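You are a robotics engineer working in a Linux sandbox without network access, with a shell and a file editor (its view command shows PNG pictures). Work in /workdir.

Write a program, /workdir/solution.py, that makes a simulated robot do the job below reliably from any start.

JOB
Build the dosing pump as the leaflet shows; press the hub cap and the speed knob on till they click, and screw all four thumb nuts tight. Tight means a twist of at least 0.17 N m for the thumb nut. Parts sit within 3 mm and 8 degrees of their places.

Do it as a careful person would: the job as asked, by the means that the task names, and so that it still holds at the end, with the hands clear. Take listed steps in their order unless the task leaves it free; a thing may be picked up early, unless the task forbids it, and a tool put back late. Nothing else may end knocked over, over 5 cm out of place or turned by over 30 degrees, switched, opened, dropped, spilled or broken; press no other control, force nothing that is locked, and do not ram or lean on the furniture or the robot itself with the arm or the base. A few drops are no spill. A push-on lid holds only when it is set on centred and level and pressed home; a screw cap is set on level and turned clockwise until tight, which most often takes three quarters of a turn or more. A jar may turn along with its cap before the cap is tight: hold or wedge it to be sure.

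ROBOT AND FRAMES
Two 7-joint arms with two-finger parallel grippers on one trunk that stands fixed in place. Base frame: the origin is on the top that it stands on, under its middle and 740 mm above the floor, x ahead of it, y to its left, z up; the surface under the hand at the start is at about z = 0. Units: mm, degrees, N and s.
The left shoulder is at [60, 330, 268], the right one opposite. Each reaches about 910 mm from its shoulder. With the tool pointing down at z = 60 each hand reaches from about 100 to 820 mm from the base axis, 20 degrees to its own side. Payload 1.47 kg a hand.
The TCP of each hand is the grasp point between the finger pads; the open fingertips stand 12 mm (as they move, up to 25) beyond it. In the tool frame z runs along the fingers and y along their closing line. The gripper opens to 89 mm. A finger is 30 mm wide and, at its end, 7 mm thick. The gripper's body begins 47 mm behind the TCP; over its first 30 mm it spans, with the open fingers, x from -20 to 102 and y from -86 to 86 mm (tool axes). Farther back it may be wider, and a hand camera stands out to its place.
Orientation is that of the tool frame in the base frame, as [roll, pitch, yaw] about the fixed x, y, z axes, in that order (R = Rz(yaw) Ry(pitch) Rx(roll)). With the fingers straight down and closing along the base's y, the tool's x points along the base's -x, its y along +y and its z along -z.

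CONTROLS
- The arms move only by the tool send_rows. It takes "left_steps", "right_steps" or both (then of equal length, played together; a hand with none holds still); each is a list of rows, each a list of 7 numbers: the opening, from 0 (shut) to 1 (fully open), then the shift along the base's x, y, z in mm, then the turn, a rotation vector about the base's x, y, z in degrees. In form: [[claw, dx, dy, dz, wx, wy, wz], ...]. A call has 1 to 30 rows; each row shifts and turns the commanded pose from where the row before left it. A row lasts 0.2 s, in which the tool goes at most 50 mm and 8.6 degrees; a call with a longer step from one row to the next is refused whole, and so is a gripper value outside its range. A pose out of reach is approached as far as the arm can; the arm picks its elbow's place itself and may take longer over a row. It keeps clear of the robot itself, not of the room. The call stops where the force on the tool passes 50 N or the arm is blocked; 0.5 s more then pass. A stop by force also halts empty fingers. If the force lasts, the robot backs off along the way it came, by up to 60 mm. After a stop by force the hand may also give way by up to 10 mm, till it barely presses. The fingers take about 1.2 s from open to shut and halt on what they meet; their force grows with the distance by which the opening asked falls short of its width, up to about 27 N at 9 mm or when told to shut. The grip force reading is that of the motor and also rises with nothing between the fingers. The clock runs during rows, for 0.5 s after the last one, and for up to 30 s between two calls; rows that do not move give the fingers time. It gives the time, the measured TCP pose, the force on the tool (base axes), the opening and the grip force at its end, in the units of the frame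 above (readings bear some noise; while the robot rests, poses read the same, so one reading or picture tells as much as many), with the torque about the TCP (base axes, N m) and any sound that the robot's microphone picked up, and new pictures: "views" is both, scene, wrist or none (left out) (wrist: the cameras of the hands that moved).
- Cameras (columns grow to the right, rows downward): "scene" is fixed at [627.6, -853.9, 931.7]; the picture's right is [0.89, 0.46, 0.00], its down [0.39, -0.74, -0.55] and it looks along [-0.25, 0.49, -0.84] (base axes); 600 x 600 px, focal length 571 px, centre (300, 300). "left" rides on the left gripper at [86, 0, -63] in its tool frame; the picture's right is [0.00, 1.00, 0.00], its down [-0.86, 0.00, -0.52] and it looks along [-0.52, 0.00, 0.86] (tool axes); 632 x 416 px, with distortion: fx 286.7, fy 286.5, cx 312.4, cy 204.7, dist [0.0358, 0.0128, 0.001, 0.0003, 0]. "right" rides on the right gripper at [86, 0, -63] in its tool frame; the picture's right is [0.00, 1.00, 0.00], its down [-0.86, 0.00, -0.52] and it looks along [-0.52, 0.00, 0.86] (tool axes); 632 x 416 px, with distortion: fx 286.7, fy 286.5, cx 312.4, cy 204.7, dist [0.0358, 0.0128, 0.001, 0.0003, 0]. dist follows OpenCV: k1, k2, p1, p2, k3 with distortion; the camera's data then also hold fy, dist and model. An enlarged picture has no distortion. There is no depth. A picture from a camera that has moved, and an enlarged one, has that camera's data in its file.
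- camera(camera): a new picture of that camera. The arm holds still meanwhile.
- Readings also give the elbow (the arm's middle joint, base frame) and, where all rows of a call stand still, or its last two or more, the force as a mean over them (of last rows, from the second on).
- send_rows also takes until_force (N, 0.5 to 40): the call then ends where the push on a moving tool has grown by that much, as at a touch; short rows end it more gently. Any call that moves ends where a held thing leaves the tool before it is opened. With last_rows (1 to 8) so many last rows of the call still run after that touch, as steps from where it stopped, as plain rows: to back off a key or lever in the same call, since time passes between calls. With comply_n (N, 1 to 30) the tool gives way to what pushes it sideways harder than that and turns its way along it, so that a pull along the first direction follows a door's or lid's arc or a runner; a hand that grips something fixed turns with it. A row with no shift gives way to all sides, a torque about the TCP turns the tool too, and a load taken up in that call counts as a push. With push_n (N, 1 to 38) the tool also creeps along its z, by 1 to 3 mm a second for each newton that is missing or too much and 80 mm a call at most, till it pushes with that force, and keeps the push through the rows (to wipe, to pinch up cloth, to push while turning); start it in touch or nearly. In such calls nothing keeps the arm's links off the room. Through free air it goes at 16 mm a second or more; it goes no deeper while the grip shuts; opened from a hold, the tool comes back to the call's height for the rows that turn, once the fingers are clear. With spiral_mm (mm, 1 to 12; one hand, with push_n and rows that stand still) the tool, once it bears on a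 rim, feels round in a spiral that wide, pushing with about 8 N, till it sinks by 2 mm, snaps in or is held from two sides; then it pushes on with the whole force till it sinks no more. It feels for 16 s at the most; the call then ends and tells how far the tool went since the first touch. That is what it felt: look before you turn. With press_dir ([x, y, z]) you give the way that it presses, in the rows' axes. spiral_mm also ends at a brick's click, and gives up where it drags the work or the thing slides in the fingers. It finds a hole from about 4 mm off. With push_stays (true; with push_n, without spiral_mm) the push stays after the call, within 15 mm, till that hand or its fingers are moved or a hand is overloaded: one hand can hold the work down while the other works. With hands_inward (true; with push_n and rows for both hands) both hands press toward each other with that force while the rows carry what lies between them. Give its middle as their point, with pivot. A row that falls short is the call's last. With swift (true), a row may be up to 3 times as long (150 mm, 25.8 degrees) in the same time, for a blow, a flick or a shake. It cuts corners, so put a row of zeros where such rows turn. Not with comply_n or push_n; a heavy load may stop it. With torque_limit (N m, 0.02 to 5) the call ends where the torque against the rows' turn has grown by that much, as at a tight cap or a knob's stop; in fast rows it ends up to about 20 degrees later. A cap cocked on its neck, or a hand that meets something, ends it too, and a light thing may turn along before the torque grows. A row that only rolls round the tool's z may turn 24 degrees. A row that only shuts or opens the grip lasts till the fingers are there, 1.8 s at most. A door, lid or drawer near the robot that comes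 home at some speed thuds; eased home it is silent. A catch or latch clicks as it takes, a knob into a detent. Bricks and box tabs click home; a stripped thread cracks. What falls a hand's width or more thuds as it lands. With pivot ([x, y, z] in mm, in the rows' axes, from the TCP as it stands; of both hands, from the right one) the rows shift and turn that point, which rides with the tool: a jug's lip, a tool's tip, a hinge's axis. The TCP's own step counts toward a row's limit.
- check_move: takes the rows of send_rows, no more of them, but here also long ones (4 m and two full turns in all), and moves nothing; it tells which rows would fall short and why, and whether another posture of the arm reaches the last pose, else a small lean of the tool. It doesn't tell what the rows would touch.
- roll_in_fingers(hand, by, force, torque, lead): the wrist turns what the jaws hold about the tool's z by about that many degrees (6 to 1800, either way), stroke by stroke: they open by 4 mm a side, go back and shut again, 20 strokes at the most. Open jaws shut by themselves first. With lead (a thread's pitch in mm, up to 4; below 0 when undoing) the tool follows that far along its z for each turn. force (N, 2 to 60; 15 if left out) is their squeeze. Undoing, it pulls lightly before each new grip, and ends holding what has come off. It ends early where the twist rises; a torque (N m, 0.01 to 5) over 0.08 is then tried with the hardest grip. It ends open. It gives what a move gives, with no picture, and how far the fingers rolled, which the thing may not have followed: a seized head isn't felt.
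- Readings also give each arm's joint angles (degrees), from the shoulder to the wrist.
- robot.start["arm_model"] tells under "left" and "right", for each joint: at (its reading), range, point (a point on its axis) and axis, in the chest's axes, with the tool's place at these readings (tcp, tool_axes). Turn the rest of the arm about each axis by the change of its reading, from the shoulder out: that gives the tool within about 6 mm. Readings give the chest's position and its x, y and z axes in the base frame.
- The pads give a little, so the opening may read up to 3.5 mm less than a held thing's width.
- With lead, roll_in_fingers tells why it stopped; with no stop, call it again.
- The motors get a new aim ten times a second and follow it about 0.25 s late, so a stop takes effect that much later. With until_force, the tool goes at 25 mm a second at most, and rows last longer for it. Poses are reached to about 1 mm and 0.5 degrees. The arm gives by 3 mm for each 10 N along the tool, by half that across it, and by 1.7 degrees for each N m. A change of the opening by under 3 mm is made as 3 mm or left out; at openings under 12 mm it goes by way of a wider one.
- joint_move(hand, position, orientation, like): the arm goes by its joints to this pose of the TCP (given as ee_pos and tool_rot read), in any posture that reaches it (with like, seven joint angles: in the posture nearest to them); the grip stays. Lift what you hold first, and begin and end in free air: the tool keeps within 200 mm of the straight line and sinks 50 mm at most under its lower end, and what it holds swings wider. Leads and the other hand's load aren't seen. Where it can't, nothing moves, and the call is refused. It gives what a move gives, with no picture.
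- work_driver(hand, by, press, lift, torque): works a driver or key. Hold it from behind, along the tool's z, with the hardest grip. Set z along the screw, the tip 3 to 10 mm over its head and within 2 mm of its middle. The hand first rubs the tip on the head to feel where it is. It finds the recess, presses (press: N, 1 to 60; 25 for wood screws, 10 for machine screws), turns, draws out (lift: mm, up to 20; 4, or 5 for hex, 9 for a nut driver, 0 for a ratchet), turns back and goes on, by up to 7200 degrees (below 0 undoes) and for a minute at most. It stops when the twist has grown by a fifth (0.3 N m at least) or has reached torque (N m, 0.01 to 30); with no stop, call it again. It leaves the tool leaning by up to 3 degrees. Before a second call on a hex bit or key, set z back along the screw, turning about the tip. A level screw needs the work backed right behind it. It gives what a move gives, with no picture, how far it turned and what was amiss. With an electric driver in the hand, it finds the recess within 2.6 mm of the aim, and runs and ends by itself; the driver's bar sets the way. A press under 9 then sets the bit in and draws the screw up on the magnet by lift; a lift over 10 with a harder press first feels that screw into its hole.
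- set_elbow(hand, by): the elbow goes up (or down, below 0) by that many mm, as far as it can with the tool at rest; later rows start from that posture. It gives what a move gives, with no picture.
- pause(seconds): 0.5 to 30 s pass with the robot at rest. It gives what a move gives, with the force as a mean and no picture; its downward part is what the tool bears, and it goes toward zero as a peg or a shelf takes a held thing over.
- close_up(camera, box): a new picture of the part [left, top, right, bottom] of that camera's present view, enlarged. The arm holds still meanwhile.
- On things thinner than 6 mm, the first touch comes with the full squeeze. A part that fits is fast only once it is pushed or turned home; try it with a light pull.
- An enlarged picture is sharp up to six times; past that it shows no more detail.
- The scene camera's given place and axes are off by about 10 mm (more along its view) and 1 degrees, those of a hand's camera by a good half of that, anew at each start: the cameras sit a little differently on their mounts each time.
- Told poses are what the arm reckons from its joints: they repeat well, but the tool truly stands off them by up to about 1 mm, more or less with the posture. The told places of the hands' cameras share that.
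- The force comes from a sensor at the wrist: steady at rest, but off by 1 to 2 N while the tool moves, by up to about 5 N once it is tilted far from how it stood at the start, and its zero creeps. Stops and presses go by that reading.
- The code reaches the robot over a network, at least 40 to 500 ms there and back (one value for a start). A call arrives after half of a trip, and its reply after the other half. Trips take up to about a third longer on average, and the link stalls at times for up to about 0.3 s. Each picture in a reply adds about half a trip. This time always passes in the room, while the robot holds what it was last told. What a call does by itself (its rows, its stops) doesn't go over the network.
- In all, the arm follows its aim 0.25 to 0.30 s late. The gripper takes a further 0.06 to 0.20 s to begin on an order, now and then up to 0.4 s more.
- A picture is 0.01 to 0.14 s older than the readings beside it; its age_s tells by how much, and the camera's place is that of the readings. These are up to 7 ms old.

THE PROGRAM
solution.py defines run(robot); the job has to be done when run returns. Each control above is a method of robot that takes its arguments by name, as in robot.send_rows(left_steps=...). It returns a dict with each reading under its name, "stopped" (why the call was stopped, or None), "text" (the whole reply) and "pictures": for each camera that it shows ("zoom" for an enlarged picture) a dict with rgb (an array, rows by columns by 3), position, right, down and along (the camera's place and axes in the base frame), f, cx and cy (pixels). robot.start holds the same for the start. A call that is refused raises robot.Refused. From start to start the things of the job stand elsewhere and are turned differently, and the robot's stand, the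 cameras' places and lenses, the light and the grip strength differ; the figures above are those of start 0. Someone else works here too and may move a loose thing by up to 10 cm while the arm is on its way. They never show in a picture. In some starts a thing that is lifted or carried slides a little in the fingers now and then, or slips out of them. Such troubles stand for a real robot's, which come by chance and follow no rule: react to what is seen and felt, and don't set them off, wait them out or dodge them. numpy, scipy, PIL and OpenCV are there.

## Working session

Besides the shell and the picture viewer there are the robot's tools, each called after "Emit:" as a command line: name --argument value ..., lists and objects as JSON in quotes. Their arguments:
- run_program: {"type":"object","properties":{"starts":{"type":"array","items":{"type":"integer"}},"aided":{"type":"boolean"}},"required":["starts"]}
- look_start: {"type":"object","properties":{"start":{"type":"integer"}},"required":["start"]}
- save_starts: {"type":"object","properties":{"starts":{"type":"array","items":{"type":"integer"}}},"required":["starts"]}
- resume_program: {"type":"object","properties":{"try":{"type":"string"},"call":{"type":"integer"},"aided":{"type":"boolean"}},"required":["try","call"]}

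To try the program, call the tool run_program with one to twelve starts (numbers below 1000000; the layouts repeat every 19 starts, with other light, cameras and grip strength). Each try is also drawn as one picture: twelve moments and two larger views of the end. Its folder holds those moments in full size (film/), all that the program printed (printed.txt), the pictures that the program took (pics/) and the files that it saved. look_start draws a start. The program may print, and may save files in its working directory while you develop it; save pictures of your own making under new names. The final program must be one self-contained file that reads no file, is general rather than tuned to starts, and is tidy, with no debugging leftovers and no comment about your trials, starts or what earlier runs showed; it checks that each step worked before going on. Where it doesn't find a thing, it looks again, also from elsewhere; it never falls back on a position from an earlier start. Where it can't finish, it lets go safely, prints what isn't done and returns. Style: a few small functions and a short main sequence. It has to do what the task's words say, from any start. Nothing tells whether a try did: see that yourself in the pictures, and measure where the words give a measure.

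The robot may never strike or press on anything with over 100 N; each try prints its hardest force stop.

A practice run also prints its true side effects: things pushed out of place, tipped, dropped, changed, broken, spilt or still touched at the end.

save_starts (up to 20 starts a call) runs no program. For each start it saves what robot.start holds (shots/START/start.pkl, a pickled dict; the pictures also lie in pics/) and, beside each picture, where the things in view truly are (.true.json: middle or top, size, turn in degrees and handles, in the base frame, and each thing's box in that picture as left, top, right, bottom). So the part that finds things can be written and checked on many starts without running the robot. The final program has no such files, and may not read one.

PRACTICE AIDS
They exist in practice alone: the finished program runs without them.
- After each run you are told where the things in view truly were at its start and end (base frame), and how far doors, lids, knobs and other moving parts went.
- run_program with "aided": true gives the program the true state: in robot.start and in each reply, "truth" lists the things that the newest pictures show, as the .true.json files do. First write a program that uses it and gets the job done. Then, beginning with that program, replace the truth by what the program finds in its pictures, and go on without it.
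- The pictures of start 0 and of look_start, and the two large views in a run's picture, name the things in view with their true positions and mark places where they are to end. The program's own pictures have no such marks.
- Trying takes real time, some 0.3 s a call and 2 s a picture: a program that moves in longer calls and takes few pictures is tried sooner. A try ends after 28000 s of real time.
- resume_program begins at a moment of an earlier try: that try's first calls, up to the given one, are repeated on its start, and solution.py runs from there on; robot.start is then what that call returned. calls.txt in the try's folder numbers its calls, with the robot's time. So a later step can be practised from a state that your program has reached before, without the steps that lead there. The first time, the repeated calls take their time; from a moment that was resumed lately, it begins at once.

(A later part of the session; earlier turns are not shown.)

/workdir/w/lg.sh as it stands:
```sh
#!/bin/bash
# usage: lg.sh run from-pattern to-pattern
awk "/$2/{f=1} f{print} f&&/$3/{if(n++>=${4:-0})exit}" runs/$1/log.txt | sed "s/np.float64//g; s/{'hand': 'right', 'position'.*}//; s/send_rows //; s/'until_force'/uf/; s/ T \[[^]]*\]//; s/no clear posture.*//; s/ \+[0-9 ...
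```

```bash
cd /workdir; W=260 w/lg.sh 056_start259 "=== STEP 9" "=== STEP 10"; grep -h "CAP (" runs/056_start2*/log.txt | grep -o "CAP ([^)]*)" | awk -F'[, ]' '$4>100 && $4<108' | head -40
```

```text
[ 630  1209s] === STEP 9 hub cap
[ 633  1212s] direct hub cap (533.5,-404.1,0.6 y-0.2 l0.0) ('pick', '(533.5,-404.1,29.7 roll234 tilt-0.0 wr479)', 'turn', 60)
[ 636  1217s]   travel -> (534.7,-404.6,89.4 roll233 tilt-0.0 wr481) [  3.  14. -12. 125.   5.  42. -57.]
[ 637  1217s]   fit#269 CAP (533.4,-404.1,0.6 y-135.2 l0.0) d=[-0.03  0.06  0.  ] t=[ 0.    0.   -0.01] share=0.92 spread=0.90 len=163
[ 639  1222s]   n=12 {uf: 6} [ 532.4 -404.1   29.4] w 27.6 F [-1.2 -0.2 -0.8] 
[ 639  1222s]   feel left 1.1 off goal [-1.03 -0.04 -0.26] [ 0.14 -0.    0.09]
[ 641  1226s] taken w 21.6 hold [ 0.54  0.   29.2 ] nominal [ 0.    0.   29.06]
[ 643  1230s]   travel -> (297.4,-383.0,186.3 roll201 tilt0.2 wr242) [ -6. -47.  -6. 162.  -5.  65. -16.]
[ 644  1230s]   fit#270 LANDMARKS (298.4,-383.4,0.5 y128.4 l0.0) d=[-0.15  0.08  0.09] t=[0.   0.   0.01] share=0.71 spread=0.70 len=410
[ 645  1230s]   fit#271 SHAFT (298.5,-383.4,0.4 y128.5 l0.0) d=[ 0.14  0.04 -0.03] t=[0.   0.   0.12] share=0.58 spread=0.55 len=89
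[ 646  1230s]   fit#272 CAP (298.8,-383.5,156.8 y-171.7 l0.1) d=[ 0.75 -0.68 -0.3 ] t=[ 0.01  0.22 -0.  ] share=0.71 spread=0.68 len=123
[ 646  1230s] hold [ 1.17  0.78 29.5 ] axis [  0.22   0.04 -57.3 ] w 21.6
[ 646  1230s] aim (297.1,-382.8,132.9 roll201 tilt0.2 wr242)
[ 648  1236s]   n=9 {uf: 6} [ 297.4 -383.   138.1] w 21.6 F [-1.1 -0.3 -0.6] 
[ 648  1236s]   feel left 0.5 off goal [ 0.27 -0.2   5.18] [ 0.13  0.03 -0.17]
[ 649  1238s]   n=4 {uf: 6} [ 297.7 -383.2  134.5] w 21.6 F [-1.6  0.   0.3] stopped in row 4 TOUCH
[ 649  1238s]   feel left 3.6 off goal [ 0.57 -0.4   1.58] [-0.    0.01 -0.13]
[ 650  1239s]   n=2 {} [ 297.8 -383.2  134.5] w 27.6 F [-1.4 -0.3 -0.9] heard: snap
[ 652  1241s]   fit#273 CAP (298.6,-384.0,104.6 y128.4 l0.2) d=[ 0.22 -0.53  0.12] t=[-0.14  0.18  0.04] share=0.81 spread=0.80 len=163
[ 656  1245s]   travel -> (297.6,-383.7,171.4 roll178 tilt-0.0 wr244) [-11. -45.  -2. 163.  -1.  62.   3.]
[ 657  1245s]   fit#274 LANDMARKS (298.2,-383.4,0.3 y128.4 l0.0) d=[-0.17  0.06 -0.11] t=[0.   0.   0.05] share=0.72 spread=0.71 len=382
[ 658  1245s]   fit#275 CAP (298.4,-383.6,104.5 y128.5 l0.2) d=[0.01 0.27 0.01] t=[ 0. -0. -0.] share=0.86 spread=0.84 len=126
[ 660  1251s]   n=24 {uf: 14} [ 298.4 -383.8  141.4] w 0.0 F [-2.2 -0.2  0.8] stopped in row 11 TOUCH
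[ 660  1251s]   feel left 19.5 off goal [ 1.27 -1.    8.48] [ 0.   -0.    0.15]
[ 661  1252s] CHECKPOINT 10 call 661
[ 661  1252s] === STEP 10 track housing
CAP (301.4,-374.9,105.0 y-133.9 l0.2)
CAP (301.5,-375.1,105.0 y-133.9 l0.2)
CAP (235.6,-357.1,105.3 y34.5 l0.2)
CAP (235.6,-357.1,105.6 y34.5 l0.2)
CAP (411.0,-318.3,104.0 y139.5 l0.2)
CAP (411.0,-318.6,104.0 y139.6 l0.2)
CAP (245.7,-415.0,104.4 y23.4 l0.1)
CAP (245.9,-415.1,104.5 y23.4 l0.1)
CAP (310.9,-282.0,105.1 y-44.9 l0.2)
CAP (311.0,-281.8,105.3 y-44.9 l0.2)
CAP (310.9,-282.7,104.4 y-44.6 l0.1)
CAP (310.6,-282.7,104.1 y-44.6 l0.1)
CAP (298.6,-384.0,104.6 y128.4 l0.2)
CAP (298.4,-383.6,104.5 y128.5 l0.2)
CAP (299.9,-273.6,104.2 y-44.6 l0.2)
CAP (300.1,-273.4,104.2 y-44.6 l0.2)
CAP (301.8,-289.0,104.4 y-48.7 l0.2)
CAP (301.9,-289.2,104.4 y-48.7 l0.2)
CAP (344.1,-256.1,104.9 y-70.9 l0.1)
CAP (344.4,-256.0,105.1 y-70.8 l0.1)
CAP (307.8,-297.6,104.8 y14.9 l0.2)
CAP (307.6,-297.2,104.6 y14.9 l0.2)
```

```bash
cd /workdir; ls; wc -l src/*.py; cat src/h_find.py
```

```text
pics
runs
shots
solution.py
src
start0
w
  193 src/a_geometry.py
  187 src/b_vision.py
   94 src/c_models.py
   96 src/d_survey.py
  276 src/e_hand.py
   83 src/f_kinds.py
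   92 src/g_bench.py
  192 src/h_find.py
  246 src/i_handle.py
  223 src/j_build.py
 1682 total


# ---------------------------------------------------------------- taking stock

OVERVIEW = [(-22, 640, 380, 180, 25), (-5, 640, 380, 180, 25), (-20, 430, 430, 180, 25), (10, 400, 430, 180, 20),
            (45, 380, 400, 180, 20), (70, 400, 380, 180, 20), (80, 250, 380, 165, 10)]
SLIDE, TUMBLE = [2, 2, 0, 0, 0, 3], [2, 2, 2, 8, 8, 8]  # leeways of things that rest on a known level, or lean


def overview(bench, veer=0):
    """Pictures of the whole table; the camera's places are given by their bearing, radius and height."""
    hand, bench.views = bench.hand, []
    for bearing, radius, z, roll, tilt in OVERVIEW:
        pose = tool_pose(BASE + polar(radius, bearing, z), bearing + roll + veer, tilt)
        with suppress(OutOfReach):
            bench.travel([pose @ frame(-hand.camera[:3, 3])])
            bench.views.append(hand.look())


def white_balance(views):
    grid = level_grid(OVERVIEW_MIDDLE, OVERVIEW_HALF, 20)
    grey = np.median(np.vstack([view.sample(grid, 2)[on_table(grid) & view.inside(grid)] for view in views]), axis=0)
    return grey.mean() / grey


def calibrate(bench):
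    """Finds how the camera sits on the hand, and where the motor stands, from several sides of the motor."""
    motor, views = bench.pump[None], []
    for roll, tilt in ((90, 0), (120, 40), (180, -20), (240, 20), (300, 0)):
        bench.face(apply(motor.pose, LANDMARKS.middle), 170, roll, tilt)
        views.append(bench.look(LANDMARKS, motor.pose, 25, motor))
    marks = LANDMARKS.points[::len(LANDMARKS.points) // 30]
    ways = (motor.pose, motor.pose @ at(2 * MOTOR.middle[0], yaw=180))
    for reach, heights in ((25, range(-20, 21, 4)), (8, (-3, 0, 3)), (3, (0,))):
        guesses = [raised(way, height) for way in ways for height in heights]
        fits = [locate(LANDMARKS, guesses, view, reach, [2, 2, 3, .7, .7, 1]) for view in views]
        seen = [unit(apply(inv(view.pose) @ fit.pose, marks)) for view, fit in zip(views, fits)]

        def misfit(guess):
            mount, points = frame(guess[:3], guess[3:6]), apply(at(*guess[6:]), marks)
            errors = [(unit(apply(inv(told_pose(view.picture) @ mount), points)) - rays) * 250 * fit.share
                      for view, rays, fit in zip(views, seen, fits)]
            return np.r_[np.ravel(errors), guess[:6] * (.1, .1, .1, 1, 1, 1), guess[8] * .3]

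        best = max(fits, key=lambda fit: fit.share).pose
        guess = least_squares(misfit, [0] * 6 + [*best[:3, 3], heading(best[:, 0])], loss='soft_l1', f_scale=.3).x
        mount, ways = frame(guess[:3], guess[3:6]), [at(*guess[6:])]
        views = [view.remounted(mount) for view in views]
    if np.median([fit.share for fit in fits]) < .55:
        raise Trouble('the motor was not recognised')
    bench.hand.mount, motor.pose, bench.level = mount, ways[0], guess[8]
    bench.views = [view.remounted(mount) for view in bench.views]


def survey(bench, veer):
    """Finds the leaflet, the motor and the two boards on which parts are laid out."""
    bench.room, bench.boards, bench.loose, bench.pump = bench.room[:3], [], [], {}
    overview(bench, veer)
    bench.balance = white_balance(bench.views)
    bench.room.append(Thing(LEAFLET, find_leaflet(bench.views)))
    bench.pump[None] = Thing(MOTOR, find_large(MOTOR, DECK, 0, bench.views, bench.screens()))
    calibrate(bench)
    bench.room[-1].pose = find_leaflet(bench.views)
    find(bench, TRACK_HOUSING)
    for board in (TRAY, MAT):
        bench.boards.append(Thing(board, find_large(board, BOARD, bench.level, bench.views, bench.screens(), 180)))
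    tray = bench.boards[0]
    if tray.pose[:, 1] @ TABLE[:, 1] < 0:
        tray.pose = tray.pose @ at(yaw=180)
    bench.room.append(Thing(STANDS, tray.pose))


def spots(bench, kind):
    """Places where the latest wide pictures suggest that a thing of this kind has its foot."""
    views, level, known = bench.views, bench.level, bench.screens(*bench.boards)
    if kind.face:
        for foot in (kind.stand, 0, BOARD):
            yield find_large(kind.shape, kind.face, level + foot, views, known, 360 // len(kind.turns))[:3, 3]
        return
    motor, places = bench.pump[None], [apply(bench.boards[0].pose, (x, y, kind.stand)) for x, y in kind.tray_places]
    yield from (place for place in places if any(view.inside(place) for view in views))
    for foot, known in ((level, known), (level + DECK, [*bench.screens(motor), (LANDMARKS, motor.pose)])):
        found = painted_spots(views, known, foot + 12, kind.paint, bench.balance) if kind.paint != () else []
        for spot in found + outlined_spots(views, known, foot + 10):
            if abs(bench.ground(spot) - foot) < 20:
                yield np.append(spot[:2], bench.ground(spot))


def has_paint(bench, view, kind, pose):
    """Whether the view shows the kind's colour where it would be at this pose."""
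    if kind.face or kind.paint is None:
        return True
    body = view.uncovered([(kind.shape, pose)], 0) < view.uncovered([], 0)
    if not body.any():
        return False
    colours = (view.picture['rgb'][body] * bench.balance)[None]
    return painted(colours, kind.paint).mean() > .4 if kind.paint else painted(colours, (-181, 181)).mean() < .3


def recognise(bench, view, kind, spot):
    """The best fit of this kind near the spot, in any way in which it can rest or lean there."""
    shape, tilt = kind.shape, 10 if kind.face else 22
    levels = {round(bench.ground(spot + polar(.8 * shape.radius, angle)), 1) for angle in range(0, 360, 90)}
    if kind.stand and max(levels) > bench.level + 1:
        levels.add(bench.level + kind.stand)
    feet = [np.append(spot[:2], level) for level in levels]
    resting = [[shape.rested(attitude, foot) for attitude in kind.attitudes()] for foot in feet]
    best = max((locate(shape, guesses, view, 22, SLIDE) for guesses in resting), key=lambda fit: fit.merit)
    for foot, guesses in zip(feet, resting):
        if best.spread < .6:
            leaning = [shape.rested(nudged(pose, turn=polar(tilt, angle)), foot)
                       for pose in search(shape, guesses, view, 22)[:14] for angle in range(0, 360, 45)]
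            other = locate(shape, leaning, view, 22, TUMBLE, 16)
            best = other if other.merit > 1.05 * best.merit and shape.foot(other.pose) > foot[2] - 2 else best
    if kind is TRACK_HOUSING:  # only the slots tell its sides apart
        sides = [refine(shape, best.pose @ at(yaw=yaw), [view], SLIDE) for yaw in range(0, 360, 90)]
        best = max(sides, key=lambda fit: fit.share * fit.length)
    return best


def note(bench, kind, pose):
    """Adds a loose thing to those that are known."""
    if kind.two_way and lean(pose) > 90:
        pose = pose @ frame(2 * kind.shape.middle * Z, 180 * X)
    bench.loose.append(Thing(kind.shape, pose, kind))
    return bench.loose[-1]


def examine(bench, kind, spot):
    """Looks closely at a spot, in doubt from two sides; notes and gives a thing of this kind or of a like one."""
    middle, radius = spot + kind.shape.middle[2] * Z, kind.shape.radius
    rivals, views, guesses = [other for other in KINDS if other is kind or kind.paint and other.paint == kind.paint], [], []
    for roll, tilt in ((180, 0), (110, 20)):
        bench.face(middle, 100 + radius, roll, tilt)
        views.append(bench.hand.look(middle, radius + 22, bench.screens(*bench.boards)))
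        guesses += [(recognise(bench, views[-1], rival, spot).pose, rival) for rival in rivals]
        fits = [(refine(rival.shape, pose, views, SLIDE if abs(pose[2, :3]).max() > .99999 else TUMBLE), rival)
                for pose, rival in guesses]
        fit, kind = max(fits, key=lambda pair: pair[0].merit)
        if fit.spread < .38 and not kind.paint or not has_paint(bench, views[0], kind, fit.pose):
            return None
        plain = any(view.shows(apply(fit.pose, np.vstack(kind.shape.skins))).mean() > .4 for view in views)
        if plain and fit.spread > .6:
            break
    return note(bench, kind, fit.pose) if plain and fit.spread > .44 else None


def leads(bench, kind, near):
    """Spots worth a close look: around a place if one is given, then on the whole table from new sides."""
    if near is not None:
        yield np.append(near[:2], bench.ground(near))
        bench.views = []
        for roll in (150, 210):
            with suppress(OutOfReach):
                bench.face(np.append(near[:2], bench.ground(near)), 240, roll, 20)
                bench.views.append(bench.hand.look())
    for veer in (15, -15, None):
        if bench.views:
            yield from spots(bench, kind)
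        if veer:
            overview(bench, veer)


def find(bench, kind, near=None):
    """Finds one more loose thing of a kind."""
    for spot in leads(bench, kind, near):
        if all(norm((thing.middle - spot)[:2]) > 20 for thing in bench.loose):
            with suppress(OutOfReach):
                thing = examine(bench, kind, spot)
                if thing and thing.kind is kind:
                    return
    raise Lost(f'the {kind.name} was not found')


def find_parts(bench):
    """Notes where all loose parts lie; one that doesn't show is looked for again when its turn comes."""
    for kind in KINDS:
        with suppress(Lost):
            while bench.lacks(kind):
                find(bench, kind)


def take_stock(bench):
    bench.hand.lift(max(380 - bench.hand.pose[2, 3], 0))
    for veer in (0, 15, -15):
        try:
            survey(bench, veer)
            return find_parts(bench)
        except Trouble as trouble:
            print(f'Looking again, since {trouble}.')
            bench.hand.unwind()
    raise Trouble('the table could not be made out')
```

```bash
cd /workdir; cat src/i_handle.py src/j_build.py
```

```text
# ---------------------------------------------------------------- picking up and putting down

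APPROACH = 60
STATIONS = [apply(TABLE, (along, back, 0)) for along in range(600, 841, 40) for back in range(-160, 161, 40)]


def trouble_of(obstacles, pose, width, least=.5):
    """How awkward and how tight a pose of the hand is."""
    gap = clearance(obstacles, pose, hand_boxes(width))
    return strain(pose) + (6 / (gap + 1 - least) if gap > least else np.inf)


def doubt(bench, pose):
    """The extra cost of a pose that is like those at which a grip came to nothing."""
    return sum(5 * np.exp(-(norm(move_between(pose, miss) * (2, 2, 2, 1, 1, 1)) / 50) ** 2) for miss in bench.misses)


def first_in_reach(bench, plans):
    """Of (cost, tool poses, plan) entries, the cheapest plan to whose poses there is a way, or None."""
    known = {}
    for _, poses, plan in cheapest((cost + doubt(bench, poses[0]), poses, plan) for cost, poses, plan in plans):
        for pose in poses:
            key = pose.tobytes()
            if key not in known and len(known) < 60:
                known[key] = bench.route(backed(pose, APPROACH), pose)
            if not known.get(key):
                break
        else:
            return plan
    return None


def direct_plan(bench, thing, seat):
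    """How to take a fairly upright thing straight to its seat: a grip, and its turns at both ends. Or None."""
    obstacles, plans = bench.obstacles(thing), []
    for grip in thing.kind.grips if lean(thing.pose) < 25 else ():
        ends = []
        for place, least in ((thing.pose, .5), (raised(seat, 1.5), -1)):
            poses = [(place @ at(yaw=turn) @ grip.pose, turn) for turn in thing.kind.turns]
            ends.append(cheapest((trouble_of(obstacles, pose, grip.width, least), pose, turn) for pose, turn in poses)[:6])
        for (pick_cost, pick, spin), (put_cost, put, turn) in itertools.product(*ends):
            plans.append((grip.cost + pick_cost + put_cost, (pick, put), (grip, spin, turn)))
    return first_in_reach(bench, plans)


def closing_yaws(thing):
    """The yaws of the tool at which the fingers meet two opposite sides of a thing, or nearly; with their costs."""
    if thing.kind.round and abs(thing.pose[2, 2]) > .95:
        return [(yaw, 0) for yaw in ROUND]
    along = thing.pose[:, 2] if thing.kind.round else min(thing.pose[:3, :3].T, key=lambda axis: abs(axis[2]))
    return [(heading(along) + yaw + skew, abs(skew) / 2) for yaw in range(0, 360, 90) for skew in (0, -20, 20)]


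def squared(thing, yaw):
    """The pose of a thing once the closing fingers have turned it flat against their pads."""
    closing = thing.pose[:3, :3].T @ polar(1, yaw + 90)
    sides = [X, Y, Z] if not thing.kind.round else [unit(closing * (1, 1, 0)), Z]
    side = max(sides, key=lambda axis: abs(axis @ closing))
    turn = np.degrees(np.arcsin(np.cross(side * np.sign(side @ closing), closing)))
    return thing.pose @ frame(thing.shape.middle, turn) @ frame(-thing.shape.middle)


def loose_grips(thing, yaw, tilt, tipping):
    """Firm grips at this yaw and tilt whose fingertips stay off the table, also once the hand has tipped further."""
    gripped = squared(thing, yaw)
    corners = apply(at(yaw=-yaw) @ thing.pose, thing.shape.corners)
    points = apply(at(yaw=-yaw) @ gripped, thing.shape.points)
    middle, width, reach = ball(corners)[0], np.ptp(corners[:, 1]), finger_reach(np.ptp(points[:, 1]))
    contacts = [points[abs(points[:, 1] - side) < .7] for side in (points[:, 1].min(), points[:, 1].max())]
    for sideways in range(-14, 15, 2) if width < 70 else ():
        tips, room = tool_pose(middle, 0, tilt) @ at(x=sideways), []
        for turned, margin in ((frame(), min(1.5, np.ptp(corners[:, 2]) / 8)), (frame(turn=tipping * Y), 0)):
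            lowest = apply(turned @ tips, [(-15, 0, 0), (15, 0, 0)])[:, 2].min()
            room.append((lowest - apply(turned, corners)[:, 2].min() - margin) / -(turned @ tips)[2, 2])
        under = [apply(inv(tips), side) for side in contacts]
        for depth in min(*room, 8) - np.arange(0, 7, 2):
            bites = [np.sort(np.minimum(15 - abs(side[:, 0]), depth - side[:, 2])) for side in under]
            bite = min(side[int(.85 * len(side))] for side in bites)
            if bite > min(2, width / 10):
                pose = at(yaw=yaw) @ tips @ at(z=depth - reach)
                cost = 30 / (bite + 1.5) + abs(sideways) * .05 + abs(tilt) * .01
                yield Grip(inv(thing.pose) @ pose, width, cost, tipping, inv(pose) @ gripped)


def tippings(thing, yaw):
    """The tilts about the fingers' closing line that may bring a thing toward upright, with their costs."""
    across, aside, up = at(yaw=-yaw)[:3, :3] @ thing.pose[:3, 2]
    needed = -np.degrees(np.arctan2(across, up))
    if lean(thing.pose) < 8:
        return [(0, 0)]
    if lean(thing.pose) > 150:
        return [(0, 12), (-90, 0), (90, 3)]
    return [(0, 12)] + [(np.clip(needed, -90, 90), 0 if needed > 0 else 3)] * int(abs(aside) < .3)


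def righting_plan(bench, thing):
    """A grip in which a thing can be moved to a free place and, if it can be, tipped toward upright. Or None."""
    obstacles, best = bench.obstacles(thing), {}
    obstacles = obstacles[norm((obstacles - thing.middle)[:, :2], axis=1) < 400]
    for yaw, skew_cost in closing_yaws(thing):
        for (tipping, tipping_cost), tilt in itertools.product(tippings(thing, yaw), (-33, -22, -12, 0, 12, 25, 38, 57, 68)):
            for grip in loose_grips(thing, yaw, tilt, tipping) if -34 < tilt + tipping < 69 else ():
                pick, cost = thing.pose @ grip.pose, skew_cost + tipping_cost + grip.cost
                sort = yaw, tilt, min(from_foot(pick), CLOSE) // 3
                least = best.get(sort, [40])[0]
                if cost + strain(pick) < least and (cost := cost + trouble_of(obstacles, pick, grip.width)) < least:
                    best[sort] = cost, [pick], grip
    return first_in_reach(bench, best.values())


def close_in(bench, thing, grip):
    """Brings the open fingers before a loose thing and looks at it once more; gives its pose."""
    ready = backed(thing.pose @ grip.pose, APPROACH)
    hidden = bench.sight(ready, thing.middle, thing) < .6
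    bench.hand.grip(grip.width + 2 * GAP)
    if hidden:
        bench.face(thing.middle, 100 + thing.shape.radius)
    else:
        bench.travel([ready])
    fit = locate(thing.shape, [thing.pose], bench.look(thing.shape, thing.pose, 10, thing), 6, SLIDE)
    if hidden:
        bench.travel([ready])
    bench.loose.remove(thing)
    bench.last_seen = thing.middle
    if fit.spread < .38:
        raise Trouble(f'the {thing.kind.name} is not where it was')
    return fit.pose


def take(bench, thing, grip):
    """Grips a loose thing and lifts it."""
    hand = bench.hand
    bench.misses.append(thing.pose @ grip.pose)
    goal = close_in(bench, thing, grip) @ grip.pose
    hand.follow([backed(goal, APPROACH)])
    if hand.feel(goal, 5, 6) > 2.5:
        raise Trouble(f'something is in the way of the {thing.kind.name}')
    hand.grip(0)
    if not .65 * grip.width < hand.width < grip.width + 3:
        raise Trouble(f'the {thing.kind.name} was not gripped')
    bench.misses.pop()
    hold = inv(grip.pose) if grip.hold is None else grip.hold
    bench.held, bench.hold = thing, frame((inv(hand.pose) @ goal)[:3, 3] * (1, 0, 1)) @ hold
    bench.rest = at() if grip.hold is None else hand.pose @ frame(turn=grip.tipping * Y) @ hold
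    hand.lift(APPROACH)


def see_hold(bench):
    """Measures how the held thing sits in the fingers, where it may have slid or swung; tells if it was seen."""
    hand, thing = bench.hand, bench.held
    view = bench.look(thing.shape, hand.pose @ bench.hold, 12, thing)
    leeway = np.diag([1.5, .7, .7, 1, 2, 2]) @ np.kron(np.eye(2), hand.pose[:3, :3].T)
    fit = refine(thing.shape, hand.pose @ bench.hold, [view], leeway)
    if fit.share < .6:
        pads = at(z=finger_reach(hand.width) - 6)
        spins = (0,) if thing.kind.turns is ROUND else (-8, 0, 8)
        slips = itertools.product(range(-6, 7, 3), range(-3, 10, 3), range(-16, 17, 8), spins)
        guesses = [hand.pose @ pads @ frame((x, 0, z), (0, swung, spun)) @ inv(pads) @ bench.hold for x, z, swung, spun in slips]
        slipped = max((refine(thing.shape, guess, [view], leeway) for guess in guesses), key=lambda fit: fit.merit)
        fit = slipped if slipped.share > fit.share + .08 else fit
    if fit.share > .4:
        bench.hold = inv(hand.pose) @ fit.pose
    return fit.share > .4


def let_go(bench):
    """Opens the fingers a little and lifts them clear."""
    hand = bench.hand
    bench.last_seen = apply(hand.pose @ bench.hold, bench.held.shape.middle)
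    bench.held = None
    hand.grip(hand.width + 2 * GAP)
    hand.lift(APPROACH)


def put_down(bench):
    """Sets the held thing on a free part of the table."""
    hand, shape, obstacles, plans = bench.hand, bench.held.shape, bench.obstacles(), []
    rooms = [(min(norm((obstacles - place)[:, :2], axis=1).min() - shape.radius, 75), place) for place in STATIONS]
    for room, place in sorted(rooms, key=lambda entry: -entry[0])[:16]:
        for roll in range(105, 256, 15):
            yaw = heading(place - BASE) + roll + 90 - heading((bench.rest @ inv(bench.hold))[:, 1])
            rest = shape.rested(at(yaw=yaw) @ bench.rest, place + bench.level * Z)
            pose = rest @ inv(bench.hold)
            cost = trouble_of(obstacles, raised(pose, 3), hand.width) + abs(norm(place - BASE) - 480) / 60 - room / 10
            plans.append((cost, [pose], (pose, rest)))
    pose, rest = first_in_reach(bench, plans) or (None, None)
    if pose is None:
        raise OutOfReach('there is no free place')
    bench.travel([raised(pose, APPROACH), backed(pose, APPROACH)])
    see_hold(bench)
    if clearance(obstacles, raised(rest @ inv(bench.hold), 3), hand_boxes(hand.width)) > 0:
        pose = rest @ inv(bench.hold)
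    pose = raised(pose, bench.level - shape.foot(pose @ bench.hold))
    hand.follow([raised(pose, 14)], 25)
    hand.sink(pose[2, 3] - 3, 1.5, 3)
    let_go(bench)


def rearrange(bench, things):
    """Moves one of these tipped or hemmed-in things to a free place, or else a neighbour that is in the way."""
    gaps = {other: min(norm(other.middle - thing.middle) for thing in things) - other.shape.radius for other in bench.loose}
    for thing in sorted((other for other in bench.loose if gaps[other] < 70), key=lambda other: (other not in things, gaps[other])):
        grip = righting_plan(bench, thing)
        if grip:
            take(bench, thing, grip)
            put_down(bench)
            return find(bench, thing.kind, bench.last_seen)
    raise OutOfReach(f'the {things[0].kind.name} cannot be gripped where it lies')


def fetch(bench, kind, seat):
    """Gets a part into the fingers in a grip that suits its seat; gives its turn on the seat."""
    for _ in range(8):
        while bench.lacks(kind):
            find(bench, kind, bench.last_seen)
        bench.hand.grip(kind.grips[0].width + 2 * GAP)
        things = [thing for thing in bench.loose if thing.kind is kind]
        for thing in things:
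            plan = direct_plan(bench, thing, seat)
            if plan:
                grip, spin, turn = plan
                thing.pose = thing.pose @ at(yaw=spin)
                take(bench, thing, grip)
                return turn
        rearrange(bench, things)
    raise Trouble(f'the {kind.name} could not be stood upright')


def free_hand(bench):
    """Lifts the fingers clear, and sets down what they still hold."""
    hand = bench.hand
    hand.stay(2)
    if bench.held and hand.width < 3:
        bench.held, bench.last_seen = None, hand.pose[:3, 3]
    if not bench.held and hand.claw == 0:
        hand.grip(hand.width + 2 * GAP)
    with suppress(Trouble):
        hand.lift(np.clip(230 - hand.pose[2, 3], 0, APPROACH + 25))
    with suppress(OutOfReach):
        if bench.held:
            put_down(bench)
    hand.unwind()
    if bench.held:
        put_down(bench)


# ---------------------------------------------------------------- building the pump

@dataclass(eq=False)
class Step:
    kind: Kind
    guide: Shape  # what the part goes onto or into
    seat: np.ndarray  # where the part ends
    entry: float  # how far above its seat it meets the guide
    on: 'Step' = None  # the step whose part carries the guide and the seat; None for the motor
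    fasten: object = None
    proud: float = 0  # how far above its seat it rests until it is fastened


def find_pump(bench):
    """Looks at the whole motor from farther off, and comes back if it still stands where it was."""
    motor, start = bench.pump[None], bench.hand.aim
    bench.face(motor.middle, 260)
    guesses = [motor.pose @ at(yaw=yaw) for yaw in range(-30, 31, 2)]
    fit = locate(MOTOR, guesses, bench.hand.look(), 110, SLIDE)
    if fit.spread < .3:
        raise Trouble('the pump is not to be seen')
    if norm(move_between(motor.pose, fit.pose)) > 3:
        bench.shift_pump(fit.pose)
        raise Trouble('the pump has been moved')
    bench.travel([start])


def follow_pump(bench, shape, thing):
    """Measures from above where a piece of the pump stands, and gives its pose."""
    motor = bench.pump[None]
    marks = refine(LANDMARKS, motor.pose, [bench.look(LANDMARKS, motor.pose, 10, motor)], [2, 2, .7, 0, 0, 1])
    if marks.spread > .5:
        bench.shift_pump(marks.pose)
    piece = refine(shape, thing.pose, [bench.look(shape, thing.pose, 8, thing)], [1, 1, .2, 0, 0, 1])
    if max(marks.spread, piece.spread) > .4:
        return piece.pose
    find_pump(bench)
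    return thing.pose


def aim(bench, step, turn):
    """Holds the part over its seat and measures both; gives the tool's pose for the seated part."""
    seat = bench.seat(step) @ at(yaw=turn)
    bench.travel([raised(seat, max(step.entry + 45, STUD_TOP + 10 - seat[2, 3])) @ inv(bench.hold)])
    base = follow_pump(bench, step.guide, bench.pump[step.on])
    seen = see_hold(bench)
    goal = base @ step.seat @ at(yaw=turn) @ inv(bench.hold)
    if not seen or clearance(bench.obstacles(), raised(goal, 2.5), hand_boxes(bench.hand.width)) < -2:
        raise Trouble(f'the {step.kind.name} has shifted in the fingers')
    return goal


def insert(bench, step, turn):
    """Lowers the held part along its guide, feeling for the way in if it lands on a chamfer or a rim."""
    hand = bench.hand
    for attempt in range(3):
        goal = aim(bench, step, turn)
        entry, bottom = goal[2, 3] + step.entry, goal[2, 3] + step.proud
        hand.follow([raised(goal, step.entry + 4)], 15)
        if hand.sink(entry - 4, 1, 6) < 1.5:
            hand.sink(bottom - 3, 2, 6)
        if not hand.ease_in(bottom + 2, 5) and attempt and hand.pose[2, 3] > entry - 1:
            hand.stay(3, push_n=8, spiral_mm=2.5)
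        if hand.pose[2, 3] < entry - 1 and hand.ease_in(bottom + 2, 8):
            return
        hand.lift(entry + 20 - hand.pose[2, 3])
    raise Trouble(f'the {step.kind.name} does not go in')


def check_seat(bench, step, seat):
    """Looks whether the part sits at this pose, from other sides if need be, and notes it; tells whether it does."""
    shape, bench.views = step.kind.shape, []
    for roll in (120, 240, None):
        bench.views.append(bench.look(shape, seat, 14, bench.pump.get(step)))
        fit = refine(shape, seat, bench.views[-1:], [.7, .7, 1.5, 1, 1, 2], 2.5)
        if fit.share > .45 and norm((fit.pose - seat)[:3, 3]) < 2.8 and norm(turn_between(seat, fit.pose)) < 7:
            bench.pump[step] = Thing(shape, fit.pose, step.kind)
            return True
        if roll:
            with suppress(OutOfReach):
                bench.face(apply(seat, shape.middle), 60 + shape.radius, roll)
    return False


def note_if_stuck(bench, step, seat):
    """Notes a part as loose if the latest pictures show it caught or cocked over its seat."""
    shape, leans = step.kind.shape, [0 * Z] + [polar(tilt, angle) for tilt in (8, 18) for angle in range(0, 360, 45)]
    guesses = [nudged(seat, height * Z, turn) for height in np.arange(0, step.entry + 5, 4) for turn in leans]
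    poses = search(shape, guesses, bench.views[-1], 10)[:20]
    fit = max((refine(shape, pose, bench.views, TUMBLE) for pose in poses), key=lambda fit: fit.merit)
    if fit.spread > .44:
        note(bench, step.kind, fit.pose)


def fell_into_place(bench, step):
    """Looks for a part that left the fingers over its seat; tells whether it sits there."""
    seat = raised(bench.seat(step), step.proud)
    if not bench.lacks(step.kind) or bench.last_seen is None or norm((bench.last_seen - seat[:3, 3])[:2]) > 50:
        return False
    bench.face(apply(seat, step.kind.shape.middle), 60 + step.kind.shape.radius)
    if check_seat(bench, step, seat):
        return True
    note_if_stuck(bench, step, seat)
    return False


def place(bench, step):
    if not fell_into_place(bench, step):
        insert(bench, step, fetch(bench, step.kind, raised(bench.seat(step), step.proud)))
        let_go(bench)
        if not check_seat(bench, step, raised(bench.seat(step), step.proud)):
            raise Trouble(f'the {step.kind.name} is not in its place')


def hover(bench, thing, height, width):
    """Brings the fingers over a mounted part; gives the pose with their tips this high above its foot."""
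    obstacles = bench.obstacles(thing)
    bench.hand.grip(width and width + 2 * GAP)
    poses = [tool_pose(thing.pose[:3, 3] + (height + finger_reach(width)) * Z, yaw) for yaw in ROUND]
    pose = first_in_reach(bench, [(trouble_of(obstacles, pose, width), [pose], pose) for pose in poses])
    if pose is None:
        raise OutOfReach(f'the {thing.kind.name} is out of reach')
    bench.travel([raised(pose, 30)])
    follow_pump(bench, thing.shape, thing)
    return nudged(pose, (thing.pose - pose)[:3, 3] * (1, 1, 0))


def press(bench, step):
    """Presses a part home with the shut fingertips, harder each time, until it clicks."""
    hand, thing = bench.hand, bench.pump[step]
    top = hover(bench, thing, thing.shape.corners[:, 2].max(), 0)
    hand.follow([raised(top, 4)], 15)
    for force in (14, 21, 28, 35):
        hand.sink(top[2, 3] - 20, 1, force)
        if 'snap' in hand.heard or 'click' in hand.heard:
            hand.lift(APPROACH)
            return
    raise Trouble(f'the {step.kind.name} does not click')


def screw(bench, step):
    """Runs a thumb nut down its stud until the wrist feels it tight."""
    hand, nut = bench.hand, bench.pump[step]
    pose, left = hover(bench, nut, 6, 25), (nut.pose - bench.seat(step))[2, 3]
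    if hand.feel(pose, 5, 6) > 2.5:
        raise Trouble('something is in the way of the thumb nut')
    tight = hand.roll(left / PITCH + 3, TIGHT) or hand.wind(25, pose[2, 3] - left, TIGHT)
    hand.lift(APPROACH)
    seated = check_seat(bench, step, raised(nut.pose, -left))
    hand.unwind()
    if not (tight and seated):
        raise Trouble('the thumb nut does not come tight')


def persist(task, bench, step):
    """Does a task; after a mishap it frees the hand and starts the task over."""
    for attempt in range(6):
        try:
            if attempt:
                free_hand(bench)
            if attempt == 3:
                bench.loose = []
                overview(bench)
                find_parts(bench)
            return task(bench, step)
        except Trouble as trouble:
            if attempt == 5 or isinstance(trouble, Lost):
                raise
            print(f'Trying again, since {trouble}.')


def leaflet_steps():
    drive = Step(DRIVE_DISC, SHAFT, at(z=DECK + 4), 46)
    pins = [Step(ROLLER_PIN, DRIVE, at(x, y, 3), 6, drive) for x, y in PIN_PLACES]
    housing = Step(TRACK_HOUSING, LANDMARKS, at(z=DECK), 76)
    return [Step(THRUST_WASHER, SHAFT, at(z=DECK), 50), drive, *pins,
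            *(Step(YELLOW_ROLLER, PIN, at(z=6), 30, pin) for pin in pins),
            Step(KEEPER_DISC, SHAFT, at(z=95), 17),
            Step(HUB_CAP, SHAFT, at(z=103), 9, fasten=press, proud=1),
            housing,
            Step(INLET, HOUSING, at(-SLOT_X, -57, 26), 30, housing),
            Step(OUTLET, HOUSING, at(SLOT_X, -57, 26), 30, housing),
            Step(PUMP_COVER, LANDMARKS, at(z=118), 20),
            *(Step(THUMB_NUT, Shape([stud(*STUDS[i])]), at(*STUDS[i], 123), 15, fasten=screw, proud=6.3) for i in (0, 2, 1, 3)),
            Step(SPEED_KNOB, DIAL, at(DIAL_X, 0, 63), 13, fasten=press, proud=1)]


STEPS = leaflet_steps()


def mount(bench, step):
    bench.last_seen, bench.hand.heard = None, ''
    persist(place, bench, step)
    if step.fasten:
        persist(step.fasten, bench, step)


def give_up(bench):
    """Empties the hand, at a free place if there is a way to one, or else gently on what is below it."""
    with suppress(Trouble):
        free_hand(bench)
    bench.hand.unwind()
    if bench.held and on_table(bench.hand.pose[:3, 3]) and not steep(bench.hand.pose):
        with suppress(Trouble):
            bench.hand.sink(bench.level, 4, 4)
            let_go(bench)


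def run(robot):
    bench, remaining = Bench(robot), list(STEPS)
    try:
        park_left_arm(robot)
        take_stock(bench)
        while remaining:
            mount(bench, remaining[0])
            remaining.pop(0)
        print('The pump is built.')
    except Trouble as trouble:
        print(f'Stopped, since {trouble}. Not done:', ', '.join(step.kind.name for step in remaining))
        give_up(bench)
    bench.hand.unwind()
```

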